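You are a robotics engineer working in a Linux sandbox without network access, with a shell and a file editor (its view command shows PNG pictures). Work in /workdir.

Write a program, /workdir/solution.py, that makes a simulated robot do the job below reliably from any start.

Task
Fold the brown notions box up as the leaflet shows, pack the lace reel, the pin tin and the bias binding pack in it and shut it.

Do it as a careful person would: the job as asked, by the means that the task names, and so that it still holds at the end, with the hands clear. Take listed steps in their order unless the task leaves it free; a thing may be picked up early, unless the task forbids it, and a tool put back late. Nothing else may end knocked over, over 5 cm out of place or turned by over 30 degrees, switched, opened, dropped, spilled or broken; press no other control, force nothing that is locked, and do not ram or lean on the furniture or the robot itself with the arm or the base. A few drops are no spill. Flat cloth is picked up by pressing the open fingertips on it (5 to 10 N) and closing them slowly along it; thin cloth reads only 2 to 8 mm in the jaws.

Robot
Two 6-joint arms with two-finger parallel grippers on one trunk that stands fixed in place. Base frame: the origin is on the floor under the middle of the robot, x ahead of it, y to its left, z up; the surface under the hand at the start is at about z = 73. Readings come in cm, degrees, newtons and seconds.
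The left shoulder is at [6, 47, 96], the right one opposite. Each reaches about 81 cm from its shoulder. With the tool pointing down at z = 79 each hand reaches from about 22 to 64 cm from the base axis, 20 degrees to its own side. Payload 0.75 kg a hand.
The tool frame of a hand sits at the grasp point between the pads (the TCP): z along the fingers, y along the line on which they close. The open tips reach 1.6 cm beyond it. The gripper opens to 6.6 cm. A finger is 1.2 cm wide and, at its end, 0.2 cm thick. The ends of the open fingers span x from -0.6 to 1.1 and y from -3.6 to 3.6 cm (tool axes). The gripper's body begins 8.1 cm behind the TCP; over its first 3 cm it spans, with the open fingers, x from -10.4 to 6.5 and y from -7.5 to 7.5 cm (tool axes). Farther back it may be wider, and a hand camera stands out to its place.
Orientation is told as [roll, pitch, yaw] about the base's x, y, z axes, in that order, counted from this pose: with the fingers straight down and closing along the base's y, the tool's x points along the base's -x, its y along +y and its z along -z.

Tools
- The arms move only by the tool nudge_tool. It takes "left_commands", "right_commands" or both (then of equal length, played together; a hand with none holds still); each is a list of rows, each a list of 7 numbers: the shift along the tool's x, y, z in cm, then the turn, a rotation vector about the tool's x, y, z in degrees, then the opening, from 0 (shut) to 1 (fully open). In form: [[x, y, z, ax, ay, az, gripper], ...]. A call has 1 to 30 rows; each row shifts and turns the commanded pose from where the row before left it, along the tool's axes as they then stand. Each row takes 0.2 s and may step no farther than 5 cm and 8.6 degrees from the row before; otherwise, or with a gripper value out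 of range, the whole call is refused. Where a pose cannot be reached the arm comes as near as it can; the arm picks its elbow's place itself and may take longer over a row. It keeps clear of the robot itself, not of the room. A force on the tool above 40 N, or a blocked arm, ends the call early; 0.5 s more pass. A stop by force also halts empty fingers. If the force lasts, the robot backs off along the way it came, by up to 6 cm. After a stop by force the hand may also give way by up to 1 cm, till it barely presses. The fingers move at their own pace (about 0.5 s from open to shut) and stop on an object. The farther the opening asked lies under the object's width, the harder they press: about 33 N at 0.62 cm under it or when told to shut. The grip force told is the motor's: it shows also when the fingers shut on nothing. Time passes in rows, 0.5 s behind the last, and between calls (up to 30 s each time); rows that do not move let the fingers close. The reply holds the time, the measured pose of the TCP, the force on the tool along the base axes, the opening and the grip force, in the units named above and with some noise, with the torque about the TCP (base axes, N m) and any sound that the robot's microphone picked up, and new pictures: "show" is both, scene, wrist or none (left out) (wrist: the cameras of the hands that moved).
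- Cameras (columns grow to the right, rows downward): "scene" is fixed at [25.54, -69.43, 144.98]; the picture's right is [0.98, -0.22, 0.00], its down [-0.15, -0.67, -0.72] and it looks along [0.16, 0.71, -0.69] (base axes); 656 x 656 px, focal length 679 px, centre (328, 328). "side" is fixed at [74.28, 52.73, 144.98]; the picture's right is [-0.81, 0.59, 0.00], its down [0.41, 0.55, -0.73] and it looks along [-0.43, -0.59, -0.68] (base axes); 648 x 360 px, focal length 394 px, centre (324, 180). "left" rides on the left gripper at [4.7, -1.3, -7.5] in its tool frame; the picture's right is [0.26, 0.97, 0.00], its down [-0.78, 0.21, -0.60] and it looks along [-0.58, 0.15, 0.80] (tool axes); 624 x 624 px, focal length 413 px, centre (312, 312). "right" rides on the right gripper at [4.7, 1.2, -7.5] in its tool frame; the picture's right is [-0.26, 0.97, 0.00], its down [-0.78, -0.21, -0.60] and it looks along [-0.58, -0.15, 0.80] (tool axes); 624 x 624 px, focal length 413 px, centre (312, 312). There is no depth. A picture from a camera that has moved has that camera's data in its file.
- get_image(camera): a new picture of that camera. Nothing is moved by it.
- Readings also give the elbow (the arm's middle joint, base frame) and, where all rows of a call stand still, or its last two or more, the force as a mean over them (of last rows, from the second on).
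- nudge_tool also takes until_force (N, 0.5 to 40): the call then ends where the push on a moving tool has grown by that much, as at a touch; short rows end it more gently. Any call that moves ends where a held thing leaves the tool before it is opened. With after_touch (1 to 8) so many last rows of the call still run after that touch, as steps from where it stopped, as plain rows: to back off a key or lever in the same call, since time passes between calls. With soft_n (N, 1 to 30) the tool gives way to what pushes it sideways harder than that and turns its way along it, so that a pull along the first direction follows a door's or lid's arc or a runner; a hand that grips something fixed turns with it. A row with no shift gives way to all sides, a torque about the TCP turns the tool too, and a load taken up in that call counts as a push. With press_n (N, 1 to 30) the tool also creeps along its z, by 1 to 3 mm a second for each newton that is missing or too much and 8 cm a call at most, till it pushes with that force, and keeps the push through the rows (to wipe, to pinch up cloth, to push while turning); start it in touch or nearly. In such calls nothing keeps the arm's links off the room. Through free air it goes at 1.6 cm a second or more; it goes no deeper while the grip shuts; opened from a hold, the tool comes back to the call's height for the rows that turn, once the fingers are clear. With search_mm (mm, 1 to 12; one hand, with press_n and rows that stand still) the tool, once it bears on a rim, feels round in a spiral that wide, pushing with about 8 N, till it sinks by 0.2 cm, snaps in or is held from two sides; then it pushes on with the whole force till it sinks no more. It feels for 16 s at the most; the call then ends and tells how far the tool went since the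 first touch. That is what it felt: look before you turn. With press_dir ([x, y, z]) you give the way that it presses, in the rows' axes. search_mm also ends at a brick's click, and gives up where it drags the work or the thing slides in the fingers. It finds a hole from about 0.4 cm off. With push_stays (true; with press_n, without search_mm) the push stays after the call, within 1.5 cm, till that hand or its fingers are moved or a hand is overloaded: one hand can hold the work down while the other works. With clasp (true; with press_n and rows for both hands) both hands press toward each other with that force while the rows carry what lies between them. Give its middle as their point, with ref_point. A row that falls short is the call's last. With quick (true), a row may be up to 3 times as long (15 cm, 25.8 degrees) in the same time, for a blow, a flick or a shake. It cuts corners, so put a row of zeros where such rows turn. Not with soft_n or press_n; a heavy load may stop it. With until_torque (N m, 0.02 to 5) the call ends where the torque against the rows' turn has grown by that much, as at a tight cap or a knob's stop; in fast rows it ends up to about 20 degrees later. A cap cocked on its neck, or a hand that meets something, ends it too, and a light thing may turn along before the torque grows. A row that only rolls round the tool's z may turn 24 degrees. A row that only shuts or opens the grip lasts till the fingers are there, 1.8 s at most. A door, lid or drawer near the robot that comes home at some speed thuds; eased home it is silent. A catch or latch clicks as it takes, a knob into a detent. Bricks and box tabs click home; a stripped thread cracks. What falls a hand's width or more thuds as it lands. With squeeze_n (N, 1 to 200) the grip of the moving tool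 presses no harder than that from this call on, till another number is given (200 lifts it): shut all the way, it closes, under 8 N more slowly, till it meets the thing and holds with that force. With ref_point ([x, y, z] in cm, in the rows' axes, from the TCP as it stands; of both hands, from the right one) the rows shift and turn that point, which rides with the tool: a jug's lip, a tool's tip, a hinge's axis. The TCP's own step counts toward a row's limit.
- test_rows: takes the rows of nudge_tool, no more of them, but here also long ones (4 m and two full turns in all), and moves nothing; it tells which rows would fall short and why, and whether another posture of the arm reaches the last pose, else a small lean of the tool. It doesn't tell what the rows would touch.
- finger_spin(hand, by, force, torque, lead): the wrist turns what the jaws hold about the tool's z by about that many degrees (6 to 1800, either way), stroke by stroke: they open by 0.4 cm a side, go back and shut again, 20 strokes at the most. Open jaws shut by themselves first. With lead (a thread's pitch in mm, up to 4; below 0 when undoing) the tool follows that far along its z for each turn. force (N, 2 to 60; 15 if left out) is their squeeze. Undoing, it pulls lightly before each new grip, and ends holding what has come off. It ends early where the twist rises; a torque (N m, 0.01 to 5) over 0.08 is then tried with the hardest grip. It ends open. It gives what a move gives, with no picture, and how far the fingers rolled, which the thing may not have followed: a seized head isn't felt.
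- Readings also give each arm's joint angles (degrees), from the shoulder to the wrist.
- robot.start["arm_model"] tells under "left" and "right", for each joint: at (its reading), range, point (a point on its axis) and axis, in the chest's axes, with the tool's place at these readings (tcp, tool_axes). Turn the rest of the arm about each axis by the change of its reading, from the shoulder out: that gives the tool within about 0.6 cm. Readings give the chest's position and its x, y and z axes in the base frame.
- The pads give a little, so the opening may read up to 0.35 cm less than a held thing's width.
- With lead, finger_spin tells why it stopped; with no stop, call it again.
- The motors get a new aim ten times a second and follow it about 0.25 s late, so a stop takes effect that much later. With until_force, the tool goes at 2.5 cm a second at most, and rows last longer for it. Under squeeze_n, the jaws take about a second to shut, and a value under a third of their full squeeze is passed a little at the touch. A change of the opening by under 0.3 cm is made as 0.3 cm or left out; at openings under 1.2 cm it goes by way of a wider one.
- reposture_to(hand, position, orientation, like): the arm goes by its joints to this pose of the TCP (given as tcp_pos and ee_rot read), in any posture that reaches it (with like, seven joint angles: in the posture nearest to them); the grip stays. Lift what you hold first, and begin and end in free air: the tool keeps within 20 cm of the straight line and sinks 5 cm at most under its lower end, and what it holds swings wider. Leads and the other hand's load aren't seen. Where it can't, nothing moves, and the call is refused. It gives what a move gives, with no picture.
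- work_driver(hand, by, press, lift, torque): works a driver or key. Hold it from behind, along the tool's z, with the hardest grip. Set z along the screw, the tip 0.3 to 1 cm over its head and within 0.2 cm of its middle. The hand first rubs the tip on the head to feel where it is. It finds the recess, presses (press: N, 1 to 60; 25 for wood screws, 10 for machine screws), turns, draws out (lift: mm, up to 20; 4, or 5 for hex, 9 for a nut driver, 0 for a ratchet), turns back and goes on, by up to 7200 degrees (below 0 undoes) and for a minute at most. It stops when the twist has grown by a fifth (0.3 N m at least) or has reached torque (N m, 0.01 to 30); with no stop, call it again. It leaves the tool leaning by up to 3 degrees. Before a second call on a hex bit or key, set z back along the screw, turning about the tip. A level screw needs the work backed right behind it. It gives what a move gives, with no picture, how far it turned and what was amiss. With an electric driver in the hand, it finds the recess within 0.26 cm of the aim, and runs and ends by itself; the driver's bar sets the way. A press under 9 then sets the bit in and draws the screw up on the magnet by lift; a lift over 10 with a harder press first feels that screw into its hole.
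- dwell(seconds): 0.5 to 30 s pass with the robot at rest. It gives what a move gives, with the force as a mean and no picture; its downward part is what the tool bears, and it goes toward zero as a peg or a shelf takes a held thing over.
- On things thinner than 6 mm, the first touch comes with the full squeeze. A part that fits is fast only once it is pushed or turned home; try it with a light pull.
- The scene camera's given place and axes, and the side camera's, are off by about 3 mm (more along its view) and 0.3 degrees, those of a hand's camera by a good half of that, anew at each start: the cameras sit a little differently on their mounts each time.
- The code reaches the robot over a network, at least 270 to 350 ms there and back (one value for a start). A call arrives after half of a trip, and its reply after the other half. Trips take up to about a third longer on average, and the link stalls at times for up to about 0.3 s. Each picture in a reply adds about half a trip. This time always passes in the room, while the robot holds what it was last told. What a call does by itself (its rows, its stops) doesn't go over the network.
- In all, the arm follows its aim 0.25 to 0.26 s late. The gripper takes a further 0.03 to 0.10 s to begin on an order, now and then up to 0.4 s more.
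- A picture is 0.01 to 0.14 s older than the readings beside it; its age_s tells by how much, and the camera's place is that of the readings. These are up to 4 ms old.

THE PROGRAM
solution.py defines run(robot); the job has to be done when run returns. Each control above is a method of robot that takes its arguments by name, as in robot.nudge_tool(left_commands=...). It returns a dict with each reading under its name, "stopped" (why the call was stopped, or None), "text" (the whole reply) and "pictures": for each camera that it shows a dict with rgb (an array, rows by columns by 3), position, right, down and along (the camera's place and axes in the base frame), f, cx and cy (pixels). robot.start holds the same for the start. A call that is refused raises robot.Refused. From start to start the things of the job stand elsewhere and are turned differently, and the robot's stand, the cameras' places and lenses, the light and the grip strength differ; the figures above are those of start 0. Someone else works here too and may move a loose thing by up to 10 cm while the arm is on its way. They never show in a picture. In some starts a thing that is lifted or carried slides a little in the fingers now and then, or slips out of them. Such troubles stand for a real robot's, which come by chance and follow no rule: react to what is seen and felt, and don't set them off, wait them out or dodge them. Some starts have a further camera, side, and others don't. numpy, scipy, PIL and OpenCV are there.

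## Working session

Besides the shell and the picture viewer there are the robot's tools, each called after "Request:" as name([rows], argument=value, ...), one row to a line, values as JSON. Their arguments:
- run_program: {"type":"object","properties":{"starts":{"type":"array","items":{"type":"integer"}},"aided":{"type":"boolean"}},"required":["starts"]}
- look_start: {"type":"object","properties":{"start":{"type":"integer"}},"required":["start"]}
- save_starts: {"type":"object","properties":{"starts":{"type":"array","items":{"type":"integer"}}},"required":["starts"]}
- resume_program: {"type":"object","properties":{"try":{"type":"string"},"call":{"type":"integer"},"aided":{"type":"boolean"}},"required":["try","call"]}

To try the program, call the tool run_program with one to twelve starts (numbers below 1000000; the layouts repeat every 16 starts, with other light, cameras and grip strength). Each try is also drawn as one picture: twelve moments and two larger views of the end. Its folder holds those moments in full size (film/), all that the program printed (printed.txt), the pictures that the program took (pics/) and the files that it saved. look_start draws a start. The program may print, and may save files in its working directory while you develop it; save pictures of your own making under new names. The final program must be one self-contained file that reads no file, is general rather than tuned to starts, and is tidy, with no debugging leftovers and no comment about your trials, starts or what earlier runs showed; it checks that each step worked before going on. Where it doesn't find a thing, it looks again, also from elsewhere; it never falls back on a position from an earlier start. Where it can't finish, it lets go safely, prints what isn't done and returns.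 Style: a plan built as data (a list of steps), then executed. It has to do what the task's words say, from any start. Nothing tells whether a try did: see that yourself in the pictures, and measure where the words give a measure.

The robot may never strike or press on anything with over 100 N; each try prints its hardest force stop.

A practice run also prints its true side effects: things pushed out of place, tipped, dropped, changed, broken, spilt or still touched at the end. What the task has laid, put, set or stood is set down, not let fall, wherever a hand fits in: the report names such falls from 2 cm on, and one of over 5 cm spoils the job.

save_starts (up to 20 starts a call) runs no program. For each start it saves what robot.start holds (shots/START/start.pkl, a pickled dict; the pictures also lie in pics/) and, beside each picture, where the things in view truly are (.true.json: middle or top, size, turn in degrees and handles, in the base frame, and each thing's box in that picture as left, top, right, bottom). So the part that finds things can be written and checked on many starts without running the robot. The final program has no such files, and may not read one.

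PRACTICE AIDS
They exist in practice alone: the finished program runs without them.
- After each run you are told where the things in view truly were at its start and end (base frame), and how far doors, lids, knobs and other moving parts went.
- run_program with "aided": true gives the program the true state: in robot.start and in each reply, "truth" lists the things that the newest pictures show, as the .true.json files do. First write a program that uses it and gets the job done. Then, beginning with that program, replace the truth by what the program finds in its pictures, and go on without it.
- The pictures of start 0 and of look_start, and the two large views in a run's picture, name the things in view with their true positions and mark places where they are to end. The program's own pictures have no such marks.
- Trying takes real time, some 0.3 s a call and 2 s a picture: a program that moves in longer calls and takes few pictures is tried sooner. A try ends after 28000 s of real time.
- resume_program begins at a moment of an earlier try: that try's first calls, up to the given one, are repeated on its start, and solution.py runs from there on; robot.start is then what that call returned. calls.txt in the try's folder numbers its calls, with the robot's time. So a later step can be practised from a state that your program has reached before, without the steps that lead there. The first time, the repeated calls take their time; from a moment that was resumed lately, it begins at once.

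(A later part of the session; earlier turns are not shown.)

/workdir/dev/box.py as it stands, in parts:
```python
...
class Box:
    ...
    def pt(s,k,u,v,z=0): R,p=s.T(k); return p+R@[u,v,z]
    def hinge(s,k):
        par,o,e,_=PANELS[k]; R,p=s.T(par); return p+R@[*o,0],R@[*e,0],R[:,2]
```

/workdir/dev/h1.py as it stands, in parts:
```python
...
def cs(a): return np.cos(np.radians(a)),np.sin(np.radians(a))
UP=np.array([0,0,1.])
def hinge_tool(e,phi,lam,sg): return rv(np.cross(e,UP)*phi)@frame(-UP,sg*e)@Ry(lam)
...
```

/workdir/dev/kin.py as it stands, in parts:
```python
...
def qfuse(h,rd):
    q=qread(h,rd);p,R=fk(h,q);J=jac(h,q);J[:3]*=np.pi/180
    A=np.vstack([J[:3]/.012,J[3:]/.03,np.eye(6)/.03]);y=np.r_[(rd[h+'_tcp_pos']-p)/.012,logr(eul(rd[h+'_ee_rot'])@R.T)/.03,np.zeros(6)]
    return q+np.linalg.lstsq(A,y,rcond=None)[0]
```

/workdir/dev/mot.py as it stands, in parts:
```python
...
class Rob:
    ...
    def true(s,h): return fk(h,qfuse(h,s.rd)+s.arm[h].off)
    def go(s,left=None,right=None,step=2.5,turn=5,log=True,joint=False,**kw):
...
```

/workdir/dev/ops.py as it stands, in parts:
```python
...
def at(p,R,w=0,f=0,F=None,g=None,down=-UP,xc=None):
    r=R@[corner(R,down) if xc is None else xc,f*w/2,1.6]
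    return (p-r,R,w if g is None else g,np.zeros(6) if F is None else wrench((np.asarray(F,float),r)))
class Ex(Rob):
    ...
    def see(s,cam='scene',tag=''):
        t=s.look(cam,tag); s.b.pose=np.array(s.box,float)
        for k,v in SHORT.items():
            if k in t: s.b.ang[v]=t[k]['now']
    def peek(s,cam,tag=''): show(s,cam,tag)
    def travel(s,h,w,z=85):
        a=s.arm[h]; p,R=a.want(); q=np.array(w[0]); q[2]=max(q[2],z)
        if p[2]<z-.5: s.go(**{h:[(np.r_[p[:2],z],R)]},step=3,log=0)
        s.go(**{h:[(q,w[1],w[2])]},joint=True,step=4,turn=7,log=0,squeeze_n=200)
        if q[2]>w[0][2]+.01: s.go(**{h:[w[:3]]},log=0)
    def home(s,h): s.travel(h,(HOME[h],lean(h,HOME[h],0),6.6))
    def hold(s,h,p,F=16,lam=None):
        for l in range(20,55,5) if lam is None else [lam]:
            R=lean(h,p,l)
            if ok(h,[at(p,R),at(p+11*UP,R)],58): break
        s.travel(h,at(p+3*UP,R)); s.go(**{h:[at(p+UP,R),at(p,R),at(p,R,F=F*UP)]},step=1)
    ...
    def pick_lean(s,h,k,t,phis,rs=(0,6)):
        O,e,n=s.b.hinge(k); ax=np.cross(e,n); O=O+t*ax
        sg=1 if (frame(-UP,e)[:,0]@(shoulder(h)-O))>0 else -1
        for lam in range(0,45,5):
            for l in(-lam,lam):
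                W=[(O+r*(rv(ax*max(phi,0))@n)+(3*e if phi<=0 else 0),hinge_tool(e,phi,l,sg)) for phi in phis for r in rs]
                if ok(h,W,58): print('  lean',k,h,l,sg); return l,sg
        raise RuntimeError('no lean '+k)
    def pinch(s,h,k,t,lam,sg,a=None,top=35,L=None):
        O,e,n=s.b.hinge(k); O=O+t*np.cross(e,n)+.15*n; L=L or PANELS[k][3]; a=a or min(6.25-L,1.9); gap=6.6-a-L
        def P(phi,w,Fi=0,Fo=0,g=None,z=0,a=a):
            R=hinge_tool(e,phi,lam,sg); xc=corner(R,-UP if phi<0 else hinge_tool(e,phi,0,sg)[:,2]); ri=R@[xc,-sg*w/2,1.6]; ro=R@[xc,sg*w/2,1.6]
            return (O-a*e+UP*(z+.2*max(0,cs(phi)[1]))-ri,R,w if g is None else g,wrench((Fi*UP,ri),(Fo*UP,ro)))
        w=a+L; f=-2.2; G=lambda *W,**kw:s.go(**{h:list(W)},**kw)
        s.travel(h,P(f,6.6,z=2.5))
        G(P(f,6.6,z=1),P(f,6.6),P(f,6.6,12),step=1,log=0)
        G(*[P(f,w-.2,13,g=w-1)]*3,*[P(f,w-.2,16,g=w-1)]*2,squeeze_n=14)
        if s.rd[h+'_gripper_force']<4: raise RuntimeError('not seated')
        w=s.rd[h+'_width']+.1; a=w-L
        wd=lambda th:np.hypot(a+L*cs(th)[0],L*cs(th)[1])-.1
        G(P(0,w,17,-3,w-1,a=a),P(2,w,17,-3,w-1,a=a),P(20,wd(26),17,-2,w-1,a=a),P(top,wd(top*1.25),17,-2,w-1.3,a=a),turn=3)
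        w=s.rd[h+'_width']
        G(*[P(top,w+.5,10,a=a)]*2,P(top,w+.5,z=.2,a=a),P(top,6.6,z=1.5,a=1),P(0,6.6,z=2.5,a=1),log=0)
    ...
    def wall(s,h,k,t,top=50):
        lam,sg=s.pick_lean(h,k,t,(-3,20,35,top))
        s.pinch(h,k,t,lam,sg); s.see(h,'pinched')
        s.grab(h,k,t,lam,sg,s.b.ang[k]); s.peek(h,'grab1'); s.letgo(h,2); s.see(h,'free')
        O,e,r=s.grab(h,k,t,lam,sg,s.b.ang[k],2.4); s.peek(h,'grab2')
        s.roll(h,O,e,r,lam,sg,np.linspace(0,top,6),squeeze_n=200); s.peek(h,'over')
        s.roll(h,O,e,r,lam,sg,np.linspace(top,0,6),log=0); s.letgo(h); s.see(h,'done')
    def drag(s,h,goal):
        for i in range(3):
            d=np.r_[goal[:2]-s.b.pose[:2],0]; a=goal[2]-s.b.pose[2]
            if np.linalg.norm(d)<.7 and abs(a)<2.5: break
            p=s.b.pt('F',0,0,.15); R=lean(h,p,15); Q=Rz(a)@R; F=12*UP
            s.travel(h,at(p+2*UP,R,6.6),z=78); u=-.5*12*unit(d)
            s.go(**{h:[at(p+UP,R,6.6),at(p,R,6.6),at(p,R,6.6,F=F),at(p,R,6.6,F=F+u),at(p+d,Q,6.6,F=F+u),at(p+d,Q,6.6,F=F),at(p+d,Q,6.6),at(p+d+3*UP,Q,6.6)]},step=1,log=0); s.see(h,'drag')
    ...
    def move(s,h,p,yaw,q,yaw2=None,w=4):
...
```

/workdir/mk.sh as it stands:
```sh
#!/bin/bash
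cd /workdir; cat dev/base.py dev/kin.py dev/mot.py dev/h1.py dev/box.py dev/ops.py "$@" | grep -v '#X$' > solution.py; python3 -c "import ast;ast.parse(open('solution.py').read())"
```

View /workdir/tmp/s.png

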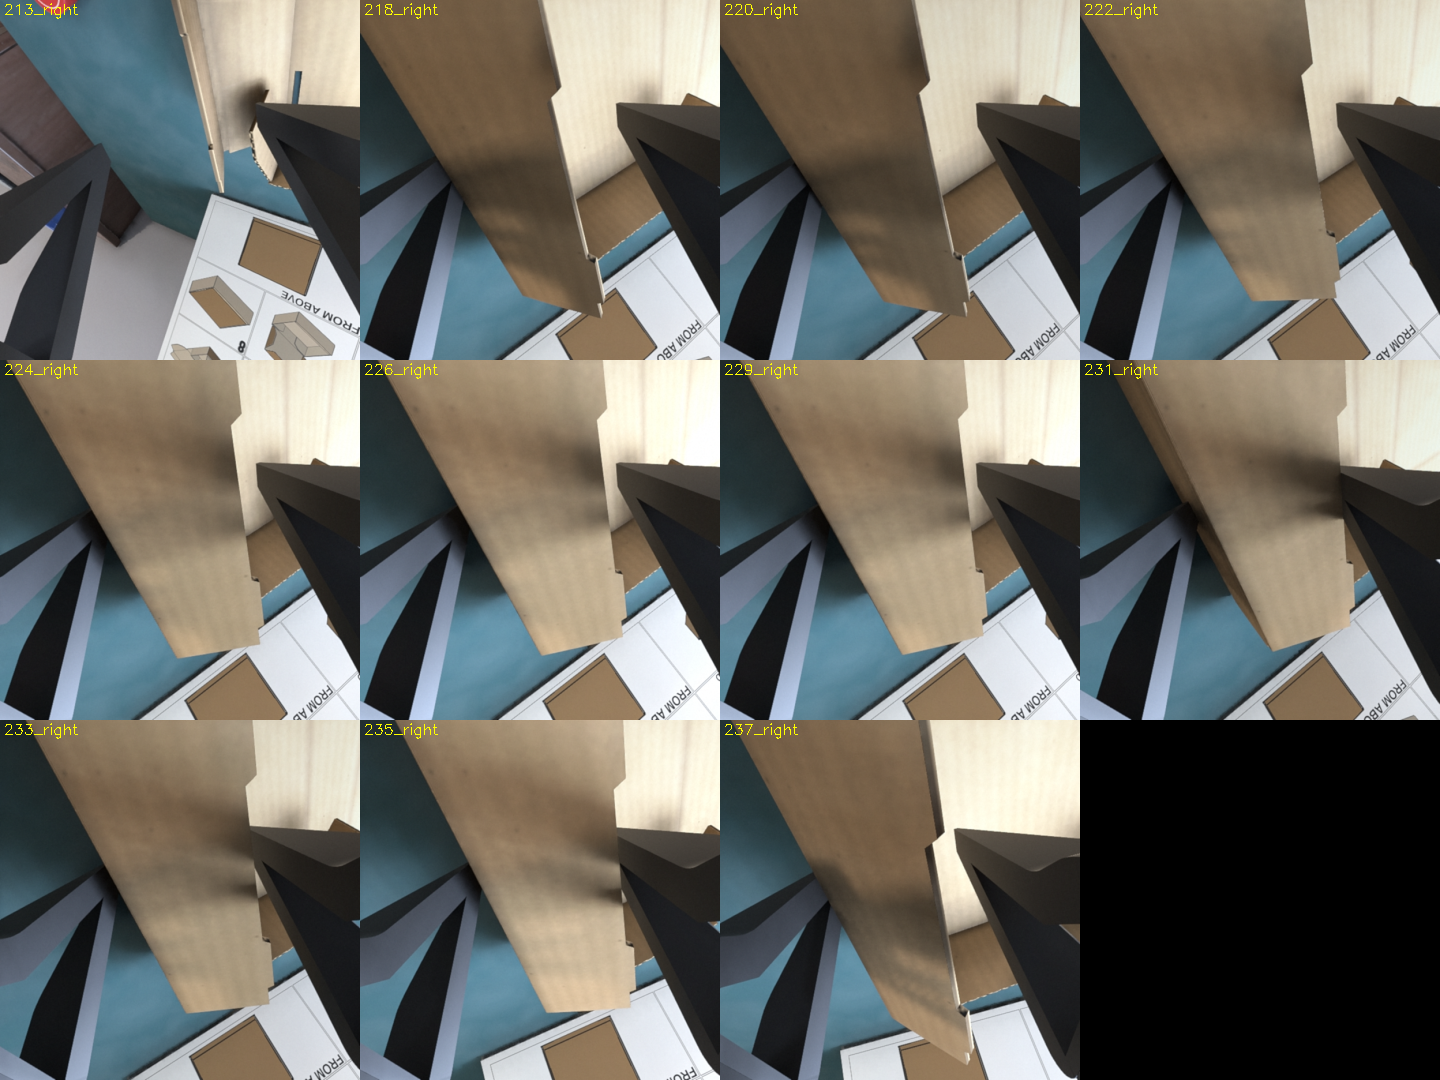

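View /workdir/runs/036_start9/pics/211_scene.png

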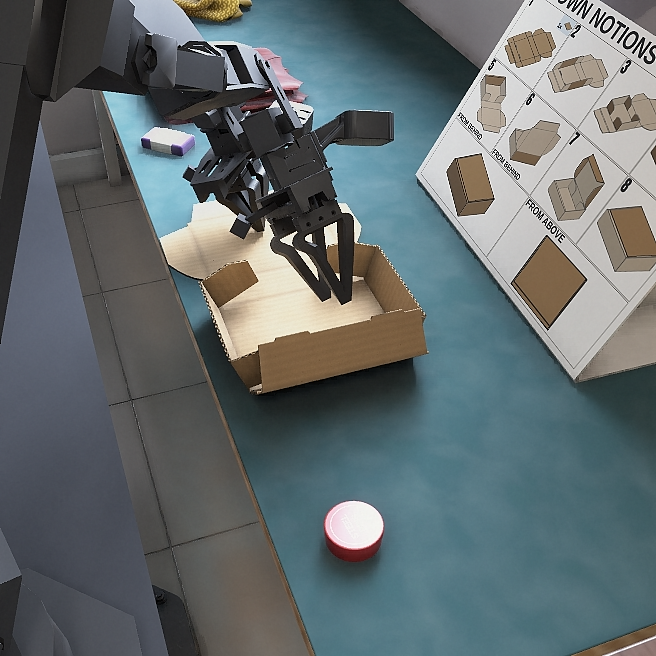

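```bash
cd /workdir && grep -n "HALF" -A6 dev/fit0.py | head -20; for r in 022 023 024 025 026 027; do echo == $r; tail -n +1 runs/${r}_start9/solution.py | sed -n '/^def run/,$p' | cut -c1-200; done; wc -l runs/02[2-7]_start9/calls.txt
```

```text
7:HALF=[(6.6,28.5),(7.7,24.5),(8.2,24.5),(8.2,23.7),(12.2,22.2),(12.2,16.5),(11.4,14.8),(10.4,13.4),(9.3,12.5),(8.2,12.1),(8.2,11.7),(8.8,11.7),(8.8,12),(12.3,12),(13.3,10.1),(13.3,6.6),(13.45,6.6),(13.45,-6.6),(13.3,-6.6),(13.3,-10.5),(12.3,-12.5),(8.8,-12.5),(8.8,-11.7),(8.3,-11.7),(8.1,-17.1),(6.6,-17.1),(6.4,-17.4),(3.2,-17.4),(3,-17.1)]
8-def outline(H):
9-    H=np.array(H); return np.vstack([H,(H*[-1,1])[::-1]])
10-def samples(O,ds=.3):
11-    P=[];N=[];I=[]
12-    for i,(a,b) in enumerate(zip(O,np.roll(O,-1,0))):
13-        L=np.linalg.norm(b-a)
--
25:def fit(c,ctr,yaw,H=HALF,z=73.2):
26-    P,N,I=samples(outline(H)); B=Rot.from_euler('z',yaw,degrees=True).as_matrix()
27-    W=np.c_[P,np.zeros(len(P))]@B.T+[ctr[0],ctr[1],z]; WN=np.c_[N,np.zeros(len(P))]@B.T
28-    p0,R0=camT(c); x=np.zeros(6); C=cardness(c['rgb']); G=cv2.GaussianBlur(c['rgb'].astype(np.float32),(0,0),.7)
29-    def T(x): return p0+x[:3],Rot.from_rotvec(x[3:],degrees=True).as_matrix()@R0
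30-    for rad in(40,25,12,6,4,3):
31-        q=pr(c,*T(x),W); n=pr(c,*T(x),W+.05*WN)-q; n/=np.linalg.norm(n,axis=1)[:,None]
--
50:        im=c['rgb'].copy(); O=outline(HALF); B=Rot.from_euler('z',1.2,degrees=True).as_matrix()
51-        q=pr(c,p,R,np.c_[O,np.zeros(len(O))]@B.T+[48.43,-3,73.2]); cv2.polylines(im,[np.int32(q*16)],True,(255,0,255),1,cv2.LINE_AA,4); ims.append(cv2.resize(im,(312,312),interpolation=cv2.INTER_AREA))
52-    Image.fromarray(np.vstack([np.hstack(ims[i:i+6]) for i in(0,6,12)])).save('tmp/a.png'); pickle.dump(out,open('tmp/fits.pkl','wb'))
== 022
def run(robot):
    b=Ex(robot,9,[41.3,-11.2,0],dict(LS=75,RS=70,RF=91),["right"])
    ear2(b,'right','LF')
== 023
def run(robot):
    b=Ex(robot,9,[41.3,-11.3,-.5],dict(LS=75,RS=74),['right'])
    b.arm['left'].sync(b.rd)
    b.ear('right','RF'); b.ear('right','LF'); b.home('right')
    b.hold('right',b.b.pt('FW',0,-11,.15))
    b.anchor('left'); b.unhold('left')
    b.ear('left','RB'); b.ear('left','LB'); b.home('left')
    b.hold('left',b.b.pt('LID',0,20,.15)); b.unhold('right'); b.home('right'); b.see()
    b.front('right'); b.see(); b.tuck('right'); b.home('right'); b.see()
== 024
def run(robot):
    b=Ex(robot,9,[44.59,-11.59,2.57])
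    b.move('left',np.array([32.8,25.2,73.4]),47,np.array([34,37,73.45]))
    b.home('left')
    b.drag('right',np.array([38.5,-1,0])); b.home('right')
    b.hold('left',b.b.pt('LID',0,20,.15))
    b.wall('right','RS',3,52); b.wall('right','LS',-3,52)
    b.ear('right','RF'); b.ear('right','LF'); b.home('right')
    b.hold('right',b.b.pt('FW',0,-11,.15)); b.unhold('left')
    b.ear('left','RB'); b.ear('left','LB'); b.home('left')
    b.hold('left',b.b.pt('LID',0,20,.15)); b.unhold('right'); b.home('right'); b.see()
    b.front('right'); b.see(); b.tuck('right'); b.home('right'); b.see()
== 025
def run(robot):
    b=Ex(robot,9,[38.6,-1.1,-.7],dict(LS=75,RS=74),['right'])
    b.ear('right','RF'); b.ear('right','LF'); b.home('right')
    b.hold('right',b.b.pt('FW',0,-11,.15)); b.anchor('left'); b.unhold('left')
    b.ear('left','RB'); b.ear('left','LB'); b.home('left')
    b.hold('left',b.b.pt('LID',0,20,.15)); b.unhold('right'); b.home('right'); b.see()
    b.front('right'); b.see(); b.tuck('right'); b.home('right'); b.see()
== 026
def run(robot):
    b=Ex(robot,9,[38.8,-1.1,-1],dict(LS=75,RS=74,LF=80,RF=80))
    b.hold('left',b.b.pt('LID',0,20,.15)); b.home('right')
    b.hold('right',b.b.pt('FW',0,-11,.15)); b.shift(np.array([-.5,3,0])); b.unhold('left')
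    b.ear('left','RB'); b.ear('left','LB'); b.home('left')
    b.hold('left',b.b.pt('LID',0,20,.15)); b.unhold('right'); b.home('right'); b.see()
    b.front('right'); b.see(); b.tuck('right'); b.home('right'); b.see()
== 027
def run(robot):
    b=Ex(robot,9,[38.9,1.5,-1],dict(LS=75,RS=74,LF=80,RF=80,LB=80,RB=80))
    b.hold('right',b.b.pt('FW',0,-11,.15),14); b.hold('left',b.b.pt('LID',0,20,.15),14)
    b.shift(np.array([0,-11,0])); b.unhold('right'); b.see()
    b.front('right'); b.see(); b.tuck('right'); b.home('right'); b.see()
   86 runs/022_start9/calls.txt
   92 runs/023_start9/calls.txt
   79 runs/024_start9/calls.txt
  103 runs/025_start9/calls.txt
  149 runs/026_start9/calls.txt
  184 runs/027_start9/calls.txt
  693 total
```

```bash
cd /workdir && cat > dev/e17.py <<'E'
def crush(s,h,k,t,r=4.2):
    O,e,n=s.b.hinge(k); O=O+t*np.cross(e,n); lam,sg=s.pick_lean(h,k,t,(-20,0,1))
    def P(th,phi,out=0,F=0,z=0):
        c,sn=cs(th); N=e*sn-n*c; p=O+r*(e*c+n*sn)+N*(.15+out)+z*UP
        return at(p,hinge_tool(e,phi,lam,sg),F=F*N,down=-N if th>110 else -UP)
    G=lambda *W,**kw:s.go(**{h:list(W)},**kw); th=s.b.ang[k]
    s.travel(h,P(th,-20,1.3,z=3)); G(P(th,-20,1.3),P(th,-20,.4),*[P(f,-20+(f-80)/4,.3,3) for f in(90,105,120,135)],step=1); s.peek(h,'135')
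    for f,F in((145,5),(155,8),(165,10),(172,14),(178,18),(178,22)):
        G(P(f,0,0,F),P(f,0,0,F),step=.7); s.peek(h,f'{f} {F}')
    G(*[P(f,min(0,-20+(f-80)/4),.2,1) for f in(160,135,120,105,90,80)],P(75,-20,1.3),P(75,-20,1.3,z=3),step=1); s.see(h,'done')
def run(robot):
    b=Ex(robot,9,[44.59,-11.59,2.57])
    b.hold('left',b.b.pt('LID',0,20,.15))
    b.wall('right','LS',-3,52); crush(b,'right','LS',-2)
E
./mk.sh dev/e17.py
```

```text
(no output)
```

Request:
run_program(starts=[9], aided=true)

```text
start 9: the program crashed; ended at 41 s after 23 calls; force stops 1, the hardest at 43 N; side effects: notions box lid is still touched; picture: runs/037_start9/film.png
truly, at the start (base frame, cm): brown notions box middle [44.6, -11.6, 73.1], turned 3.0 degrees; lace reel middle [44.2, 34.4, 73.9], turned -4.0 degrees; brown notions box inside top [44.6, -11.4, 73.3], turned 3.0 degrees; pin tin middle [34.6, -34.6, 73.9], turned 95.0 degrees; bias binding pack middle [32.8, 25.2, 73.8], turned -43.0 degrees; brown notions box left front ear middle [34.0, -21.6, 73.1], turned to -0.0 degrees (shut 90.0, open 0.0); brown notions box left side middle [33.5, -12.1, 73.1], turned to 0.0 degrees (shut 90.0, open 0.0); brown notions box front wall middle [45.0, -20.9, 73.1], turned to -0.0 degrees (shut 90.0, open 0.0); brown notions box wall top middle [45.1, -23.6, 73.1], turned to -0.0 degrees (shut 90.0, open 0.0); brown notions box inner wall middle [45.3, -26.3, 73.1], turned to 0.0 degrees (shut 90.0, open 0.0); brown notions box lid flap middle [43.4, 14.9, 73.1], turned to 0.0 degrees (shut 90.0, open 0.0); brown notions box left back ear middle [33.1, -2.8, 73.1], turned to 0.0 degrees (shut 90.0, open 0.0); brown notions box back wall middle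 [44.2, -2.3, 73.1], turned to -0.0 degrees (shut 90.0, open 0.0); brown notions box left lid wing middle [33.8, 6.4, 73.1], turned to 0.0 degrees (shut 90.0, open 0.0); brown notions box lid middle [43.8, 6.5, 73.1], turned to -0.0 degrees (shut 90.0, open 0.0); brown notions box right front ear middle [56.1, -20.6, 73.1], turned to -0.0 degrees (shut 90.0, open 0.0)
truly, at the end (base frame, cm): brown notions box middle [48.0, -10.4, 73.2], turned 9.0 degrees; lace reel middle [44.2, 34.4, 73.9], turned -4.0 degrees; brown notions box inside top [48.0, -10.3, 73.3], turned 9.0 degrees; pin tin middle [34.6, -34.6, 73.9], turned 95.0 degrees; bias binding pack middle [32.8, 25.2, 73.8], turned -43.0 degrees; brown notions box lid middle [45.2, 7.5, 73.1], turned to 0.0 degrees (shut 90.0, open 0.0); brown notions box left side middle [37.1, -12.1, 73.7], turned to 12.7 degrees (shut 90.0, open 0.0); brown notions box lid flap middle [43.9, 15.7, 73.2], turned to 0.1 degrees (shut 90.0, open 0.0); brown notions box left lid wing middle [35.3, 6.2, 73.2], turned to 0.1 degrees (shut 90.0, open 0.0); brown notions box left front ear middle [38.6, -21.5, 73.7], turned to -0.0 degrees (shut 90.0, open 0.0); brown notions box back wall middle [46.6, -1.2, 73.2], turned to -0.0 degrees (shut 90.0, open 0.0); brown notions box right lid wing middle [55.1, 9.3, 73.2], turned to 0.1 degrees (shut 90.0, open 0.0); brown notions box left back ear middle [35.7, -3.0, 73.7], turned to -0.0 degrees (shut 90.0, open 0.0); brown notions box front wall middle [49.4, -19.7, 73.2], turned to 0.0 degrees (shut 90.0, open 0.0); brown notions box wall top middle [49.9, -22.4, 73.2], turned to -0.0 degrees (shut 90.0, open 0.0); brown notions box right back ear middle [57.5, 0.4, 73.2],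 turned to 0.0 degrees (shut 90.0, open 0.0)
truly, parts that move: brown notions box left front ear turns from 90 (shut) to 0 (open) degrees: -0 at the start, -0 to -0 on the way, -0 at the end; brown notions box left side turns from 90 (shut) to 0 (open) degrees: 0 at the start, 0 to 41.8 on the way, 12.7 at the end; brown notions box front wall turns from 90 (shut) to 0 (open) degrees: -0 at the start, -0 to -0 on the way, 0 at the end; brown notions box wall top turns from 90 (shut) to 0 (open) degrees: -0 at the start, -0 to -0 on the way, -0 at the end; brown notions box inner wall turns from 90 (shut) to 0 (open) degrees: 0 at the start, 0 to 0 on the way, -0 at the end; brown notions box lid flap turns from 90 (shut) to 0 (open) degrees: 0 at the start, 0 to 0.1 on the way, 0.1 at the end; brown notions box left back ear turns from 90 (shut) to 0 (open) degrees: 0 at the start, 0 to 0 on the way, -0 at the end; brown notions box back wall turns from 90 (shut) to 0 (open) degrees: -0 at the start, -0 to -0 on the way, -0 at the end
#5 t=8 l e=[-0.11  0.11  0.06] er=[ 0.4 -0.1 -0.2] F=[-12.  13.  29.] w=0.0 g=22.8
  lean LS right -20 1
#9 t=19 r e=[ 0.02 -0.21  0.04] er=[-0.2  0.4 -0.4] F=[-10. -10.  28.] w=5.95 g=11.8
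#10 t=22 r e=[-0.23 -0.07 -0.17] er=[-0.3  0.3  0.4] F=[-6. -4. 20.] w=4.97 g=5.2
   TXT ['stopped in row 2 (left hand): the force on the tool passed its limit at 43 N (the readings are from after the stop); the commanded pose is now the measured one']
   pinched [12] [44.6, -11.6, 73.1] 2.0 0 LS=16
#16 t=31 r e=[0.33 0.15 0.65] er=[ 0.7 -1.1  0.4] F=[-7. -5.  2.] w=0.0 g=23.8
   grab1 [17] [46.0, -11.2, 73.2] 4.0 0 LS=13
   free [19] [46.0, -11.2, 73.2] 4.0 0 LS=13
#22 t=40 r e=[0.29 0.22 0.67] er=[ 0.5 -1.4  0.2] F=[-7. -4.  2.] w=0.0 g=24.0
   grab2 [23] [48.0, -10.4, 73.2] 9.0 0 LS=13
Traceback (most recent call last):
  File "solution.py", line 361, in run
    b.wall('right','LS',-3,52); crush(b,'right','LS',-2)
    ~~~~~~^^^^^^^^^^^^^^^^^^^^
  File "solution.py", line 271, in wall
    s.roll(h,O,e,r,lam,sg,np.linspace(0,top,6),squeeze_n=200); s.peek(h,'over')
    ~~~~~~^^^^^^^^^^^^^^^^^^^^^^^^^^^^^^^^^^^^^^^^^^^^^^^^^^^
  File "solution.py", line 263, in roll
    s.go(**{h:[P(f) for f in phi]},**kw)
    ~~~~^^^^^^^^^^^^^^^^^^^^^^^^^^^^^^^^
  File "solution.py", line 146, in go
    a=s.arm[h]; rows[h].append(a.row(q1+(q2-q1)*k/n if joint else a.solve(p+(p2-p)*k/n,R@rv(d*k/n)),g,w1+(w2-w1)*k/n))
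                                                                  ~~~~~~~^^^^^^^^^^^^^^^^^^^^^^^^^^
  File "solution.py", line 115, in solve
    if q is None or (q<LO+1).any() or (q>HI-1).any() or q[2]<20: raise RuntimeError(f'unreachable {a.h} {p} {q}')
                                                                 ^^^^^^^^^^^^^^^^^^^^^^^^^^^^^^^^^^^^^^^^^^^^^^^^
RuntimeError: unreachable right [ 42.21 -14.48  76.77] [ 27.52  71.54  41.06  39.19 106.34 -59.3 ]
```

View /workdir/tmp/top.png

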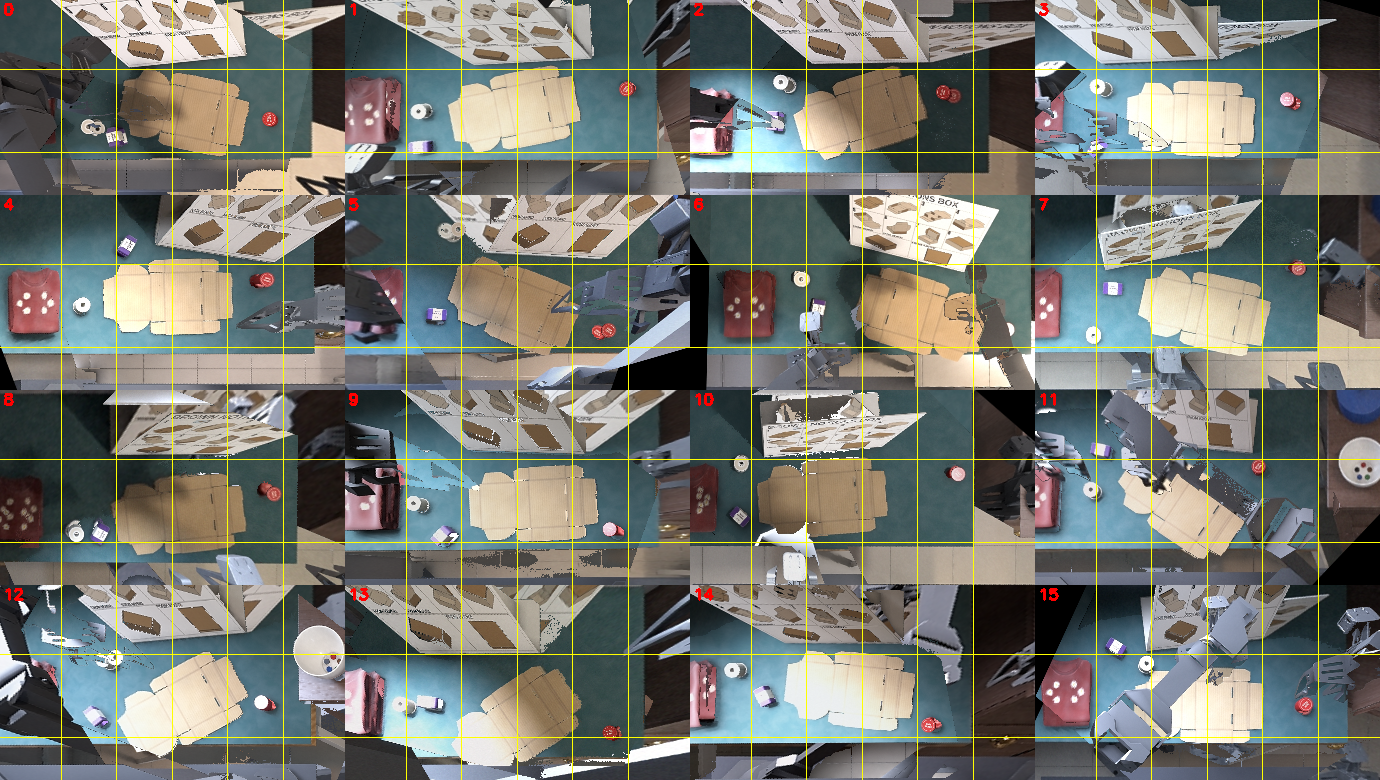

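```bash
cd /workdir && python3 - <<'E'
s=open('dev/e17.py').read()
s=s[:s.index('def run')]+'''def run(robot):
    b=Ex(robot,9,[44.59,-11.59,2.57])
    b.move('right',np.array([34.6,-34.6,73.4]),110,np.array([56,-42,73.45]),w=5.3)
    b.drag('right',np.array([39,-18,0])); b.home('right')
    b.hold('left',b.b.pt('LID',0,21,.15),12)
    b.wall('right','RS',3,52); b.wall('right','LS',-3,52); crush(b,'right','LS',-2)
'''
open('dev/e17.py','w').write(s)
E
./mk.sh dev/e17.py
```

```text
(no output)
```

Request:
run_program(starts=[9], aided=true)

```text
start 9: the program crashed; ended at 51 s after 25 calls; force stops 0; side effects: notions box lid is still touched; notions box right side is still touched; picture: runs/038_start9/film.png
truly, at the start (base frame, cm): brown notions box middle [44.6, -11.6, 73.1], turned 3.0 degrees; lace reel middle [44.2, 34.4, 73.9], turned -4.0 degrees; brown notions box inside top [44.6, -11.4, 73.3], turned 3.0 degrees; pin tin middle [34.6, -34.6, 73.9], turned 95.0 degrees; bias binding pack middle [32.8, 25.2, 73.8], turned -43.0 degrees; brown notions box left front ear middle [34.0, -21.6, 73.1], turned to -0.0 degrees (shut 90.0, open 0.0); brown notions box left side middle [33.5, -12.1, 73.1], turned to 0.0 degrees (shut 90.0, open 0.0); brown notions box front wall middle [45.0, -20.9, 73.1], turned to -0.0 degrees (shut 90.0, open 0.0); brown notions box wall top middle [45.1, -23.6, 73.1], turned to -0.0 degrees (shut 90.0, open 0.0); brown notions box inner wall middle [45.3, -26.3, 73.1], turned to 0.0 degrees (shut 90.0, open 0.0); brown notions box lid flap middle [43.4, 14.9, 73.1], turned to 0.0 degrees (shut 90.0, open 0.0); brown notions box left back ear middle [33.1, -2.8, 73.1], turned to 0.0 degrees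 (shut 90.0, open 0.0); brown notions box back wall middle [44.2, -2.3, 73.1], turned to -0.0 degrees (shut 90.0, open 0.0); brown notions box left lid wing middle [33.8, 6.4, 73.1], turned to 0.0 degrees (shut 90.0, open 0.0); brown notions box lid middle [43.8, 6.5, 73.1], turned to -0.0 degrees (shut 90.0, open 0.0); brown notions box right front ear middle [56.1, -20.6, 73.1], turned to -0.0 degrees (shut 90.0, open 0.0)
truly, at the end (base frame, cm): brown notions box middle [39.0, -18.1, 73.2], turned 0.0 degrees; lace reel middle [44.2, 34.4, 73.9], turned -4.0 degrees; brown notions box inside top [39.0, -17.9, 73.3], turned 0.0 degrees; pin tin middle [55.9, -42.2, 73.9], turned 95.0 degrees; bias binding pack middle [32.8, 25.2, 73.8], turned -43.0 degrees; brown notions box lid middle [39.0, 0.1, 73.1], turned to 0.0 degrees (shut 90.0, open 0.0); brown notions box right side middle [50.1, -18.1, 73.1], turned to -0.0 degrees (shut 90.0, open 0.0); brown notions box lid flap middle [39.0, 8.4, 73.1], turned to 0.1 degrees (shut 90.0, open 0.0); brown notions box right front ear middle [50.1, -27.6, 73.2], turned to 0.4 degrees (shut 90.0, open 0.0); brown notions box right lid wing middle [49.0, 0.4, 73.1], turned to 0.0 degrees (shut 90.0, open 0.0); brown notions box left lid wing middle [29.0, 0.4, 73.1], turned to 0.1 degrees (shut 90.0, open 0.0); brown notions box back wall middle [39.0, -8.7, 73.2], turned to -0.0 degrees (shut 90.0, open 0.0); brown notions box front wall middle [39.0, -27.4, 73.2], turned to 0.0 degrees (shut 90.0, open 0.0); brown notions box right back ear middle [50.1, -8.8, 73.2], turned to 0.0 degrees (shut 90.0, open 0.0); brown notions box wall top middle [39.0, -30.1, 73.2], turned to -0.0 degrees (shut 90.0, open 0.0); brown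 notions box inner wall middle [39.0, -32.8, 73.2], turned to -0.0 degrees (shut 90.0, open 0.0)
truly, parts that move: brown notions box left front ear turns from 90 (shut) to 0 (open) degrees: -0 at the start, -0 to -0 on the way, 0 at the end; brown notions box left side turns from 90 (shut) to 0 (open) degrees: 0 at the start, 0 to 0 on the way, 0 at the end; brown notions box front wall turns from 90 (shut) to 0 (open) degrees: -0 at the start, -0 to -0 on the way, 0 at the end; brown notions box wall top turns from 90 (shut) to 0 (open) degrees: -0 at the start, -0 to -0 on the way, -0 at the end; brown notions box inner wall turns from 90 (shut) to 0 (open) degrees: 0 at the start, 0 to 0 on the way, -0 at the end; brown notions box lid flap turns from 90 (shut) to 0 (open) degrees: 0 at the start, 0 to 0.1 on the way, 0.1 at the end; brown notions box left back ear turns from 90 (shut) to 0 (open) degrees: 0 at the start, 0 to 0.1 on the way, 0.1 at the end; brown notions box back wall turns from 90 (shut) to 0 (open) degrees: -0 at the start, -0.1 to -0 on the way, -0 at the end
#5 t=7 r e=[-0.25 -0.05 -0.07] er=[0.  0.3 0. ] F=[-2.  0.  3.] w=6.6 g=0.0
#6 t=11 r e=[-0.15 -0.08 -0.  ] er=[ 0.   0.1 -0.3] F=[ 1.  1. -6.] w=4.86 g=8.7
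#7 t=16 r e=[-0.06 -0.07 -0.14] er=[ 0.   0.3 -0.1] F=[ 3.  0. -6.] w=6.27 g=0.0
    [8] [44.6, -11.6, 73.1] 3.0 0 
   drag [12] [39.5, -17.5, 73.2] 1.0 0 
   drag [16] [39.0, -18.0, 73.2] 0.0 0 
#21 t=42 l e=[-0.02 -0.09  0.12] er=[ 0.2 -0.  -0.2] F=[-7.  9. 24.] w=0.0 g=23.4
  lean RS right 0 -1
#25 t=51 r e=[ 0.38 -0.14  0.14] er=[ 0.2 -0.8  0.1] F=[1. 0. 8.] w=5.38 g=2.5
Traceback (most recent call last):
  File "solution.py", line 363, in run
    b.wall('right','RS',3,52); b.wall('right','LS',-3,52); crush(b,'right','LS',-2)
    ~~~~~~^^^^^^^^^^^^^^^^^^^
  File "solution.py", line 268, in wall
    s.pinch(h,k,t,lam,sg); s.see(h,'pinched')
    ~~~~~~~^^^^^^^^^^^^^^
  File "solution.py", line 244, in pinch
    if s.rd[h+'_gripper_force']<4: raise RuntimeError('not seated')
                                   ^^^^^^^^^^^^^^^^^^^^^^^^^^^^^^^^
RuntimeError: not seated
```

```bash
cd /workdir && python3 - <<'E'
s=open('dev/ops.py').read()
old=s[s.index("        w=a+L; f=-2.2;"):s.index("        w=s.rd[h+'_width']+.1; a=w-L")]
new='''        w=a+L; G=lambda *W,**kw:s.go(**{h:list(W)},**kw)
        s.travel(h,P(-1.6,6.6,z=2.5))
        for f in(-1.6,-.5,-2.7):
            G(P(f,6.6,z=1),P(f,6.6),P(f,6.6,12),step=1,log=0)
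            G(*[P(f,w-.2,13,g=w-1)]*3,*[P(f,w-.2,16,g=w-1)]*2,squeeze_n=14)
            if s.rd[h+'_gripper_force']>6: break
            G(P(f,w,0,g=w-1,z=.3),P(f,6.6,z=1),P(f,6.6,z=1),log=0)
        else: raise RuntimeError('not seated')
'''
open('dev/ops.py','w').write(s.replace(old,new))
s=open('dev/e17.py').read()
s=s[:s.index('def run')]+'''def run(robot):
    b=Ex(robot,9,[39,-18,0],hands=['right'])
    b.wall('right','RS',3,52); b.wall('right','LS',-3,52); crush(b,'right','LS',-2)
'''
open('dev/e17.py','w').write(s)
E
./mk.sh dev/e17.py; sed -n 17,27p runs/038_start9/calls.txt
```

```text
17 34.4 s nudge_tool
18 36.4 s nudge_tool
19 39.0 s nudge_tool
20 40.5 s nudge_tool
21 42.5 s nudge_tool
22 45.5 s nudge_tool
23 47.1 s nudge_tool
24 49.1 s nudge_tool
25 51.0 s nudge_tool
```

Request:
resume_program(try="038_start9", call=23, aided=true)

```text
start 9: the program crashed; ended at 70 s after 13 calls; force stops 1, the hardest at 40 N; side effects: notions box lid is still touched; picture: runs/039_start9/film.png
truly, at the start (base frame, cm): brown notions box middle [44.6, -11.6, 73.1], turned 3.0 degrees; lace reel middle [44.2, 34.4, 73.9], turned -4.0 degrees; brown notions box inside top [44.6, -11.4, 73.3], turned 3.0 degrees; pin tin middle [34.6, -34.6, 73.9], turned 95.0 degrees; bias binding pack middle [32.8, 25.2, 73.8], turned -43.0 degrees; brown notions box left front ear middle [34.0, -21.6, 73.1], turned to -0.0 degrees (shut 90.0, open 0.0); brown notions box left side middle [33.5, -12.1, 73.1], turned to 0.0 degrees (shut 90.0, open 0.0); brown notions box front wall middle [45.0, -20.9, 73.1], turned to -0.0 degrees (shut 90.0, open 0.0); brown notions box wall top middle [45.1, -23.6, 73.1], turned to -0.0 degrees (shut 90.0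, open 0.0); brown notions box inner wall middle [45.3, -26.3, 73.1], turned to 0.0 degrees (shut 90.0, open 0.0); brown notions box lid flap middle [43.4, 14.9, 73.1], turned to 0.0 degrees (shut 90.0, open 0.0); brown notions box left back ear middle [33.1, -2.8, 73.1], turned to 0.0 degrees (shut 90.0, open 0.0); brown notions box back wall middle [44.2, -2.3, 73.1], turned to -0.0 degrees (shut 90.0, open 0.0); brown notions box left lid wing middle [33.8, 6.4, 73.1], turned to 0.0 degrees (shut 90.0, open 0.0); brown notions box lid middle [43.8, 6.5, 73.1], turned to -0.0 degrees (shut 90.0, open 0.0); brown notions box right front ear middle [56.1, -20.6, 73.1], turned to -0.0 degrees (shut 90.0, open 0.0)
truly, at the end (base frame, cm): brown notions box middle [38.3, -18.1, 73.2], turned -2.0 degrees; lace reel middle [44.2, 34.4, 73.9], turned -4.0 degrees; brown notions box inside top [38.3, -18.0, 73.3], turned -2.0 degrees; pin tin middle [55.9, -42.2, 73.9], turned 95.0 degrees; bias binding pack middle [32.8, 25.2, 73.8], turned -43.0 degrees; brown notions box lid middle [38.9, 0.0, 73.1], turned to 0.0 degrees (shut 90.0, open 0.0); brown notions box right side middle [49.3, -18.5, 73.2], turned to 0.1 degrees (shut 90.0, open 0.0); brown notions box lid flap middle [39.2, 8.3, 73.2], turned to 0.1 degrees (shut 90.0, open 0.0); brown notions box right front ear middle [49.0, -28.0, 73.2], turned to 0.5 degrees (shut 90.0, open 0.0); brown notions box right lid wing middle [48.9, -0.1, 73.2], turned to 0.0 degrees (shut 90.0, open 0.0); brown notions box left lid wing middle [28.9, 0.6, 73.2], turned to 0.1 degrees (shut 90.0, open 0.0); brown notions box back wall middle [38.6, -8.8, 73.2], turned to -0.0 degrees (shut 90.0, open 0.0); brown notions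 box right back ear middle [49.6, -9.2, 73.2], turned to 0.0 degrees (shut 90.0, open 0.0); brown notions box front wall middle [37.9, -27.4, 73.2], turned to 0.0 degrees (shut 90.0, open 0.0); brown notions box wall top middle [37.9, -30.2, 73.2], turned to -0.0 degrees (shut 90.0, open 0.0); brown notions box left back ear middle [27.5, -8.5, 73.2], turned to 0.0 degrees (shut 90.0, open 0.0)
truly, parts that move: brown notions box left front ear turns from 90 (shut) to 0 (open) degrees: -0 at the start, -0 to -0 on the way, 0 at the end; brown notions box left side turns from 90 (shut) to 0 (open) degrees: 0 at the start, 0 to 0 on the way, 0 at the end; brown notions box front wall turns from 90 (shut) to 0 (open) degrees: -0 at the start, -0 to -0 on the way, 0 at the end; brown notions box wall top turns from 90 (shut) to 0 (open) degrees: -0 at the start, -0 to -0 on the way, -0 at the end; brown notions box inner wall turns from 90 (shut) to 0 (open) degrees: 0 at the start, 0 to 0 on the way, 0 at the end; brown notions box lid flap turns from 90 (shut) to 0 (open) degrees: 0 at the start, 0 to 0.1 on the way, 0.1 at the end; brown notions box left back ear turns from 90 (shut) to 0 (open) degrees: 0 at the start, 0 to 0.1 on the way, 0 at the end; brown notions box back wall turns from 90 (shut) to 0 (open) degrees: -0 at the start, -0.1 to -0 on the way, -0 at the end
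  lean RS right 0 -1
#6 t=56 r e=[ 0.48 -0.16  0.06] er=[ 0.2 -1.2  0.1] F=[11.  5.  7.] w=5.3 g=2.1
   TXT ['stopped in row 4 (right hand): the force on the tool passed its limit at 40 N (the readings are from after the stop); the commanded pose is now the measured one']
#9 t=62 r e=[ 0.17 -0.18  0.  ] er=[ 0.1 -0.5 -0.1] F=[6. 3. 2.] w=5.2 g=0.1
#12 t=68 r e=[ 0.07 -0.06  0.02] er=[ 0.3 -0.4  0. ] F=[8. 4. 2.] w=5.23 g=0.1
Traceback (most recent call last):
  File "solution.py", line 363, in run
    b.wall('right','RS',3,52); b.wall('right','LS',-3,52); crush(b,'right','LS',-2)
    ~~~~~~^^^^^^^^^^^^^^^^^^^
  File "solution.py", line 271, in wall
    s.pinch(h,k,t,lam,sg); s.see(h,'pinched')
    ~~~~~~~^^^^^^^^^^^^^^
  File "solution.py", line 247, in pinch
    else: raise RuntimeError('not seated')
          ^^^^^^^^^^^^^^^^^^^^^^^^^^^^^^^^
RuntimeError: not seated
```

```bash
cd /workdir && cat > dev/e18.py <<'E'
def run(robot):
    s=Ex(robot,9,[39,-18,0],hands=['right']); h='right'; k='RS'; t=3; lam,sg=0,-1; a=1.45
    O,e,n=s.b.hinge(k); O=O+t*np.cross(e,n)+.15*n
    def P(phi,z):
        R=hinge_tool(e,phi,lam,sg); ri=R@[0,-sg*3.3,1.6]
        return (O-a*e+UP*z-ri,R,6.6)
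    for phi,z0 in((5,0),(-6,.4)):
        s.go(right=[P(phi,z0+1.5)],log=0)
        for z in(.6,.3,.1,-.1,-.3,-.5,-.8):
            s.go(right=[P(phi,z+z0)]*2,log=0); p,R=s.true(h)
            print(phi,z,'in',p+R@[0,-sg*3.3,1.6],'out',p+R@[0,sg*3.3,1.6],s.rd[h+'_ft_force'],qfuse(h,s.rd)-s.arm[h].q)
        s.peek(h)
    s.go(right=[P(0,2)],log=0)
E
./mk.sh dev/e18.py
```

```text
(no output)
```

Request:
resume_program(try="038_start9", call=23, aided=true)

```text
start 9: the program ran to its end; ended at 70 s after 20 calls; force stops 0; side effects: notions box lid is still touched; picture: runs/040_start9/film.png
truly, at the start (base frame, cm): brown notions box middle [44.6, -11.6, 73.1], turned 3.0 degrees; lace reel middle [44.2, 34.4, 73.9], turned -4.0 degrees; brown notions box inside top [44.6, -11.4, 73.3], turned 3.0 degrees; pin tin middle [34.6, -34.6, 73.9], turned 95.0 degrees; bias binding pack middle [32.8, 25.2, 73.8], turned -43.0 degrees; brown notions box left front ear middle [34.0, -21.6, 73.1], turned to -0.0 degrees (shut 90.0, open 0.0); brown notions box left side middle [33.5, -12.1, 73.1], turned to 0.0 degrees (shut 90.0, open 0.0); brown notions box front wall middle [45.0, -20.9, 73.1], turned to -0.0 degrees (shut 90.0, open 0.0); brown notions box wall top middle [45.1, -23.6, 73.1], turned to -0.0 degrees (shut 90.0, open 0.0); brown notions box inner wall middle [45.3, -26.3, 73.1], turned to 0.0 degrees (shut 90.0, open 0.0); brown notions box lid flap middle [43.4, 14.9, 73.1], turned to 0.0 degrees (shut 90.0, open 0.0); brown notions box left back ear middle [33.1, -2.8, 73.1], turned to 0.0 degrees (shut 90.0, open 0.0); brown notions box back wall middle [44.2, -2.3, 73.1], turned to -0.0 degrees (shut 90.0, open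 0.0); brown notions box left lid wing middle [33.8, 6.4, 73.1], turned to 0.0 degrees (shut 90.0, open 0.0); brown notions box lid middle [43.8, 6.5, 73.1], turned to -0.0 degrees (shut 90.0, open 0.0); brown notions box right front ear middle [56.1, -20.6, 73.1], turned to -0.0 degrees (shut 90.0, open 0.0)
truly, at the end (base frame, cm): brown notions box middle [39.1, -18.1, 73.2], turned 0.0 degrees; lace reel middle [44.2, 34.4, 73.9], turned -4.0 degrees; brown notions box inside top [39.1, -17.9, 73.3], turned 0.0 degrees; pin tin middle [55.9, -42.2, 73.9], turned 95.0 degrees; bias binding pack middle [32.8, 25.2, 73.8], turned -43.0 degrees; brown notions box lid middle [39.1, 0.1, 73.1], turned to -0.0 degrees (shut 90.0, open 0.0); brown notions box right side middle [50.2, -18.0, 73.2], turned to 0.0 degrees (shut 90.0, open 0.0); brown notions box lid flap middle [39.0, 8.4, 73.1], turned to 0.1 degrees (shut 90.0, open 0.0); brown notions box right front ear middle [50.2, -27.5, 73.2], turned to 0.0 degrees (shut 90.0, open 0.0); brown notions box right lid wing middle [49.1, 0.4, 73.1], turned to 0.0 degrees (shut 90.0, open 0.0); brown notions box left lid wing middle [29.1, 0.3, 73.1], turned to 0.1 degrees (shut 90.0, open 0.0); brown notions box back wall middle [39.1, -8.7, 73.1], turned to -0.0 degrees (shut 90.0, open 0.0); brown notions box front wall middle [39.1, -27.4, 73.2], turned to 0.0 degrees (shut 90.0, open 0.0); brown notions box right back ear middle [50.1, -8.8, 73.2], turned to 0.0 degrees (shut 90.0, open 0.0); brown notions box wall top middle [39.1, -30.1, 73.2], turned to -0.0 degrees (shut 90.0, open 0.0); brown notions box inner wall middle [39.1, -32.8, 73.2], turned to -0.0 degrees (shut 90.0, open 0.0)
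truly, parts that move: brown notions box left front ear turns from 90 (shut) to 0 (open) degrees: -0 at the start, -0 to -0 on the way, -0 at the end; brown notions box left side turns from 90 (shut) to 0 (open) degrees: 0 at the start, 0 to 0 on the way, 0 at the end; brown notions box front wall turns from 90 (shut) to 0 (open) degrees: -0 at the start, -0 to -0 on the way, 0 at the end; brown notions box wall top turns from 90 (shut) to 0 (open) degrees: -0 at the start, -0 to -0 on the way, -0 at the end; brown notions box inner wall turns from 90 (shut) to 0 (open) degrees: 0 at the start, 0 to 0 on the way, -0 at the end; brown notions box lid flap turns from 90 (shut) to 0 (open) degrees: 0 at the start, 0 to 0.1 on the way, 0.1 at the end; brown notions box left back ear turns from 90 (shut) to 0 (open) degrees: 0 at the start, 0 to 0 on the way, 0 at the end; brown notions box back wall turns from 90 (shut) to 0 (open) degrees: -0 at the start, -0 to -0 on the way, -0 at the end
5 0.6 in [ 46.19 -21.    73.87] out [ 52.76 -21.    74.45] [1.8, 0.6, 3.6] [ 0.07  0.02  0.01 -0.18 -0.01  0.23]
5 0.3 in [ 46.18 -21.    73.6 ] out [ 52.76 -21.    74.18] [1.1, 0.4, 3.8] [ 0.06 -0.    0.01 -0.17  0.04  0.2 ]
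5 0.1 in [ 46.17 -20.98  73.45] out [ 52.74 -20.99  74.04] [0.3, 0.4, 4.1] [ 0.07 -0.1   0.08 -0.12  0.02  0.18]
5 -0.1 in [ 46.15 -21.02  73.27] out [ 52.72 -21.02  73.85] [-0.3, -0.3, 7.1] [ 0.08 -0.14  0.12 -0.19  0.07  0.19]
5 -0.3 in [ 46.15 -21.02  73.27] out [ 52.73 -21.02  73.85] [-5.8, -3.9, 10.1] [ 0.07 -0.38  0.13 -0.18  0.3   0.17]
5 -0.5 in [ 46.17 -21.02  73.28] out [ 52.75 -21.01  73.86] [-7.4, -5.4, 12.9] [ 0.07 -0.63  0.14 -0.19  0.49  0.16]
5 -0.8 in [ 46.19 -21.01  73.28] out [ 52.77 -21.    73.86] [-8.7, -4.5, 16.4] [ 0.07 -0.96  0.11 -0.17  0.84  0.03]
    [10] [39.1, -18.1, 73.1] 0.0 0 
-6 0.6 in [ 46.39 -20.94  74.35] out [ 52.95 -20.94  73.69] [-0.4, -1.1, 2.4] [-0.05  0.08 -0.34  0.   -0.02 -0.09]
-6 0.3 in [ 46.49 -20.86  74.24] out [ 53.06 -20.84  73.63] [2.1, 0.4, 3.5] [-0.02 -0.23 -0.2   0.03 -0.29 -0.13]
-6 0.1 in [ 46.46 -20.88  74.04] out [ 53.03 -20.87  73.41] [-0.4, 0.4, 3.4] [-0.03 -0.24 -0.16  0.04 -0.25 -0.14]
-6 -0.1 in [ 46.41 -20.91  73.78] out [ 52.98 -20.9   73.14] [-2.5, -1.5, 3.0] [-0.03 -0.16 -0.16  0.03 -0.17 -0.18]
-6 -0.3 in [ 46.47 -20.88  73.67] out [ 53.05 -20.86  73.05] [0.5, 0.8, 3.4] [-0.04 -0.29 -0.13  0.04 -0.27 -0.24]
-6 -0.5 in [ 46.48 -20.89  73.58] out [ 53.05 -20.86  72.96] [-1.0, -0.6, 6.6] [-0.05 -0.46 -0.05  0.04 -0.25 -0.23]
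-6 -0.8 in [ 46.51 -20.89  73.57] out [ 53.08 -20.87  72.96] [-9.8, -5.1, 11.3] [-0.06 -0.76 -0.08  0.02  0.07 -0.17]
    [19] [39.1, -18.1, 73.2] 0.0 0
```

```bash
cd /workdir && grep -l press_n dev/*.py; grep -h press_n dev/e*.py | cut -c1-220 | head; grep -l press_n runs/*/solution.py; cat dev/e5.py | cut -c1-200
```

```text
def run(robot):
    b=Bot(robot); log=[]; h='right'
    rep(b,'left',[28,38,100],eul([0,0,0]))
    q=np.array([40,35,75,10,55,30.]); rep(b,h,*fk(h,q)); print(qread(h,b.rd))
    for sg,n in((1,30),(-1,30),(1,30)):
        for i in range(n):
            q=q+sg*np.array([.3,.3,-.35,.4,.5,.4]); b.go(right=[fk(h,q)],log=0); log.append((q,dict((k,v) for k,v in b.rd.items() if k.startswith(h))))
    for i in range(8):
        b.go(right=[(None,None)],log=0); log.append((q,dict((k,v) for k,v in b.rd.items() if k.startswith(h))))
    pickle.dump(log,open('log.pkl','wb'))
```

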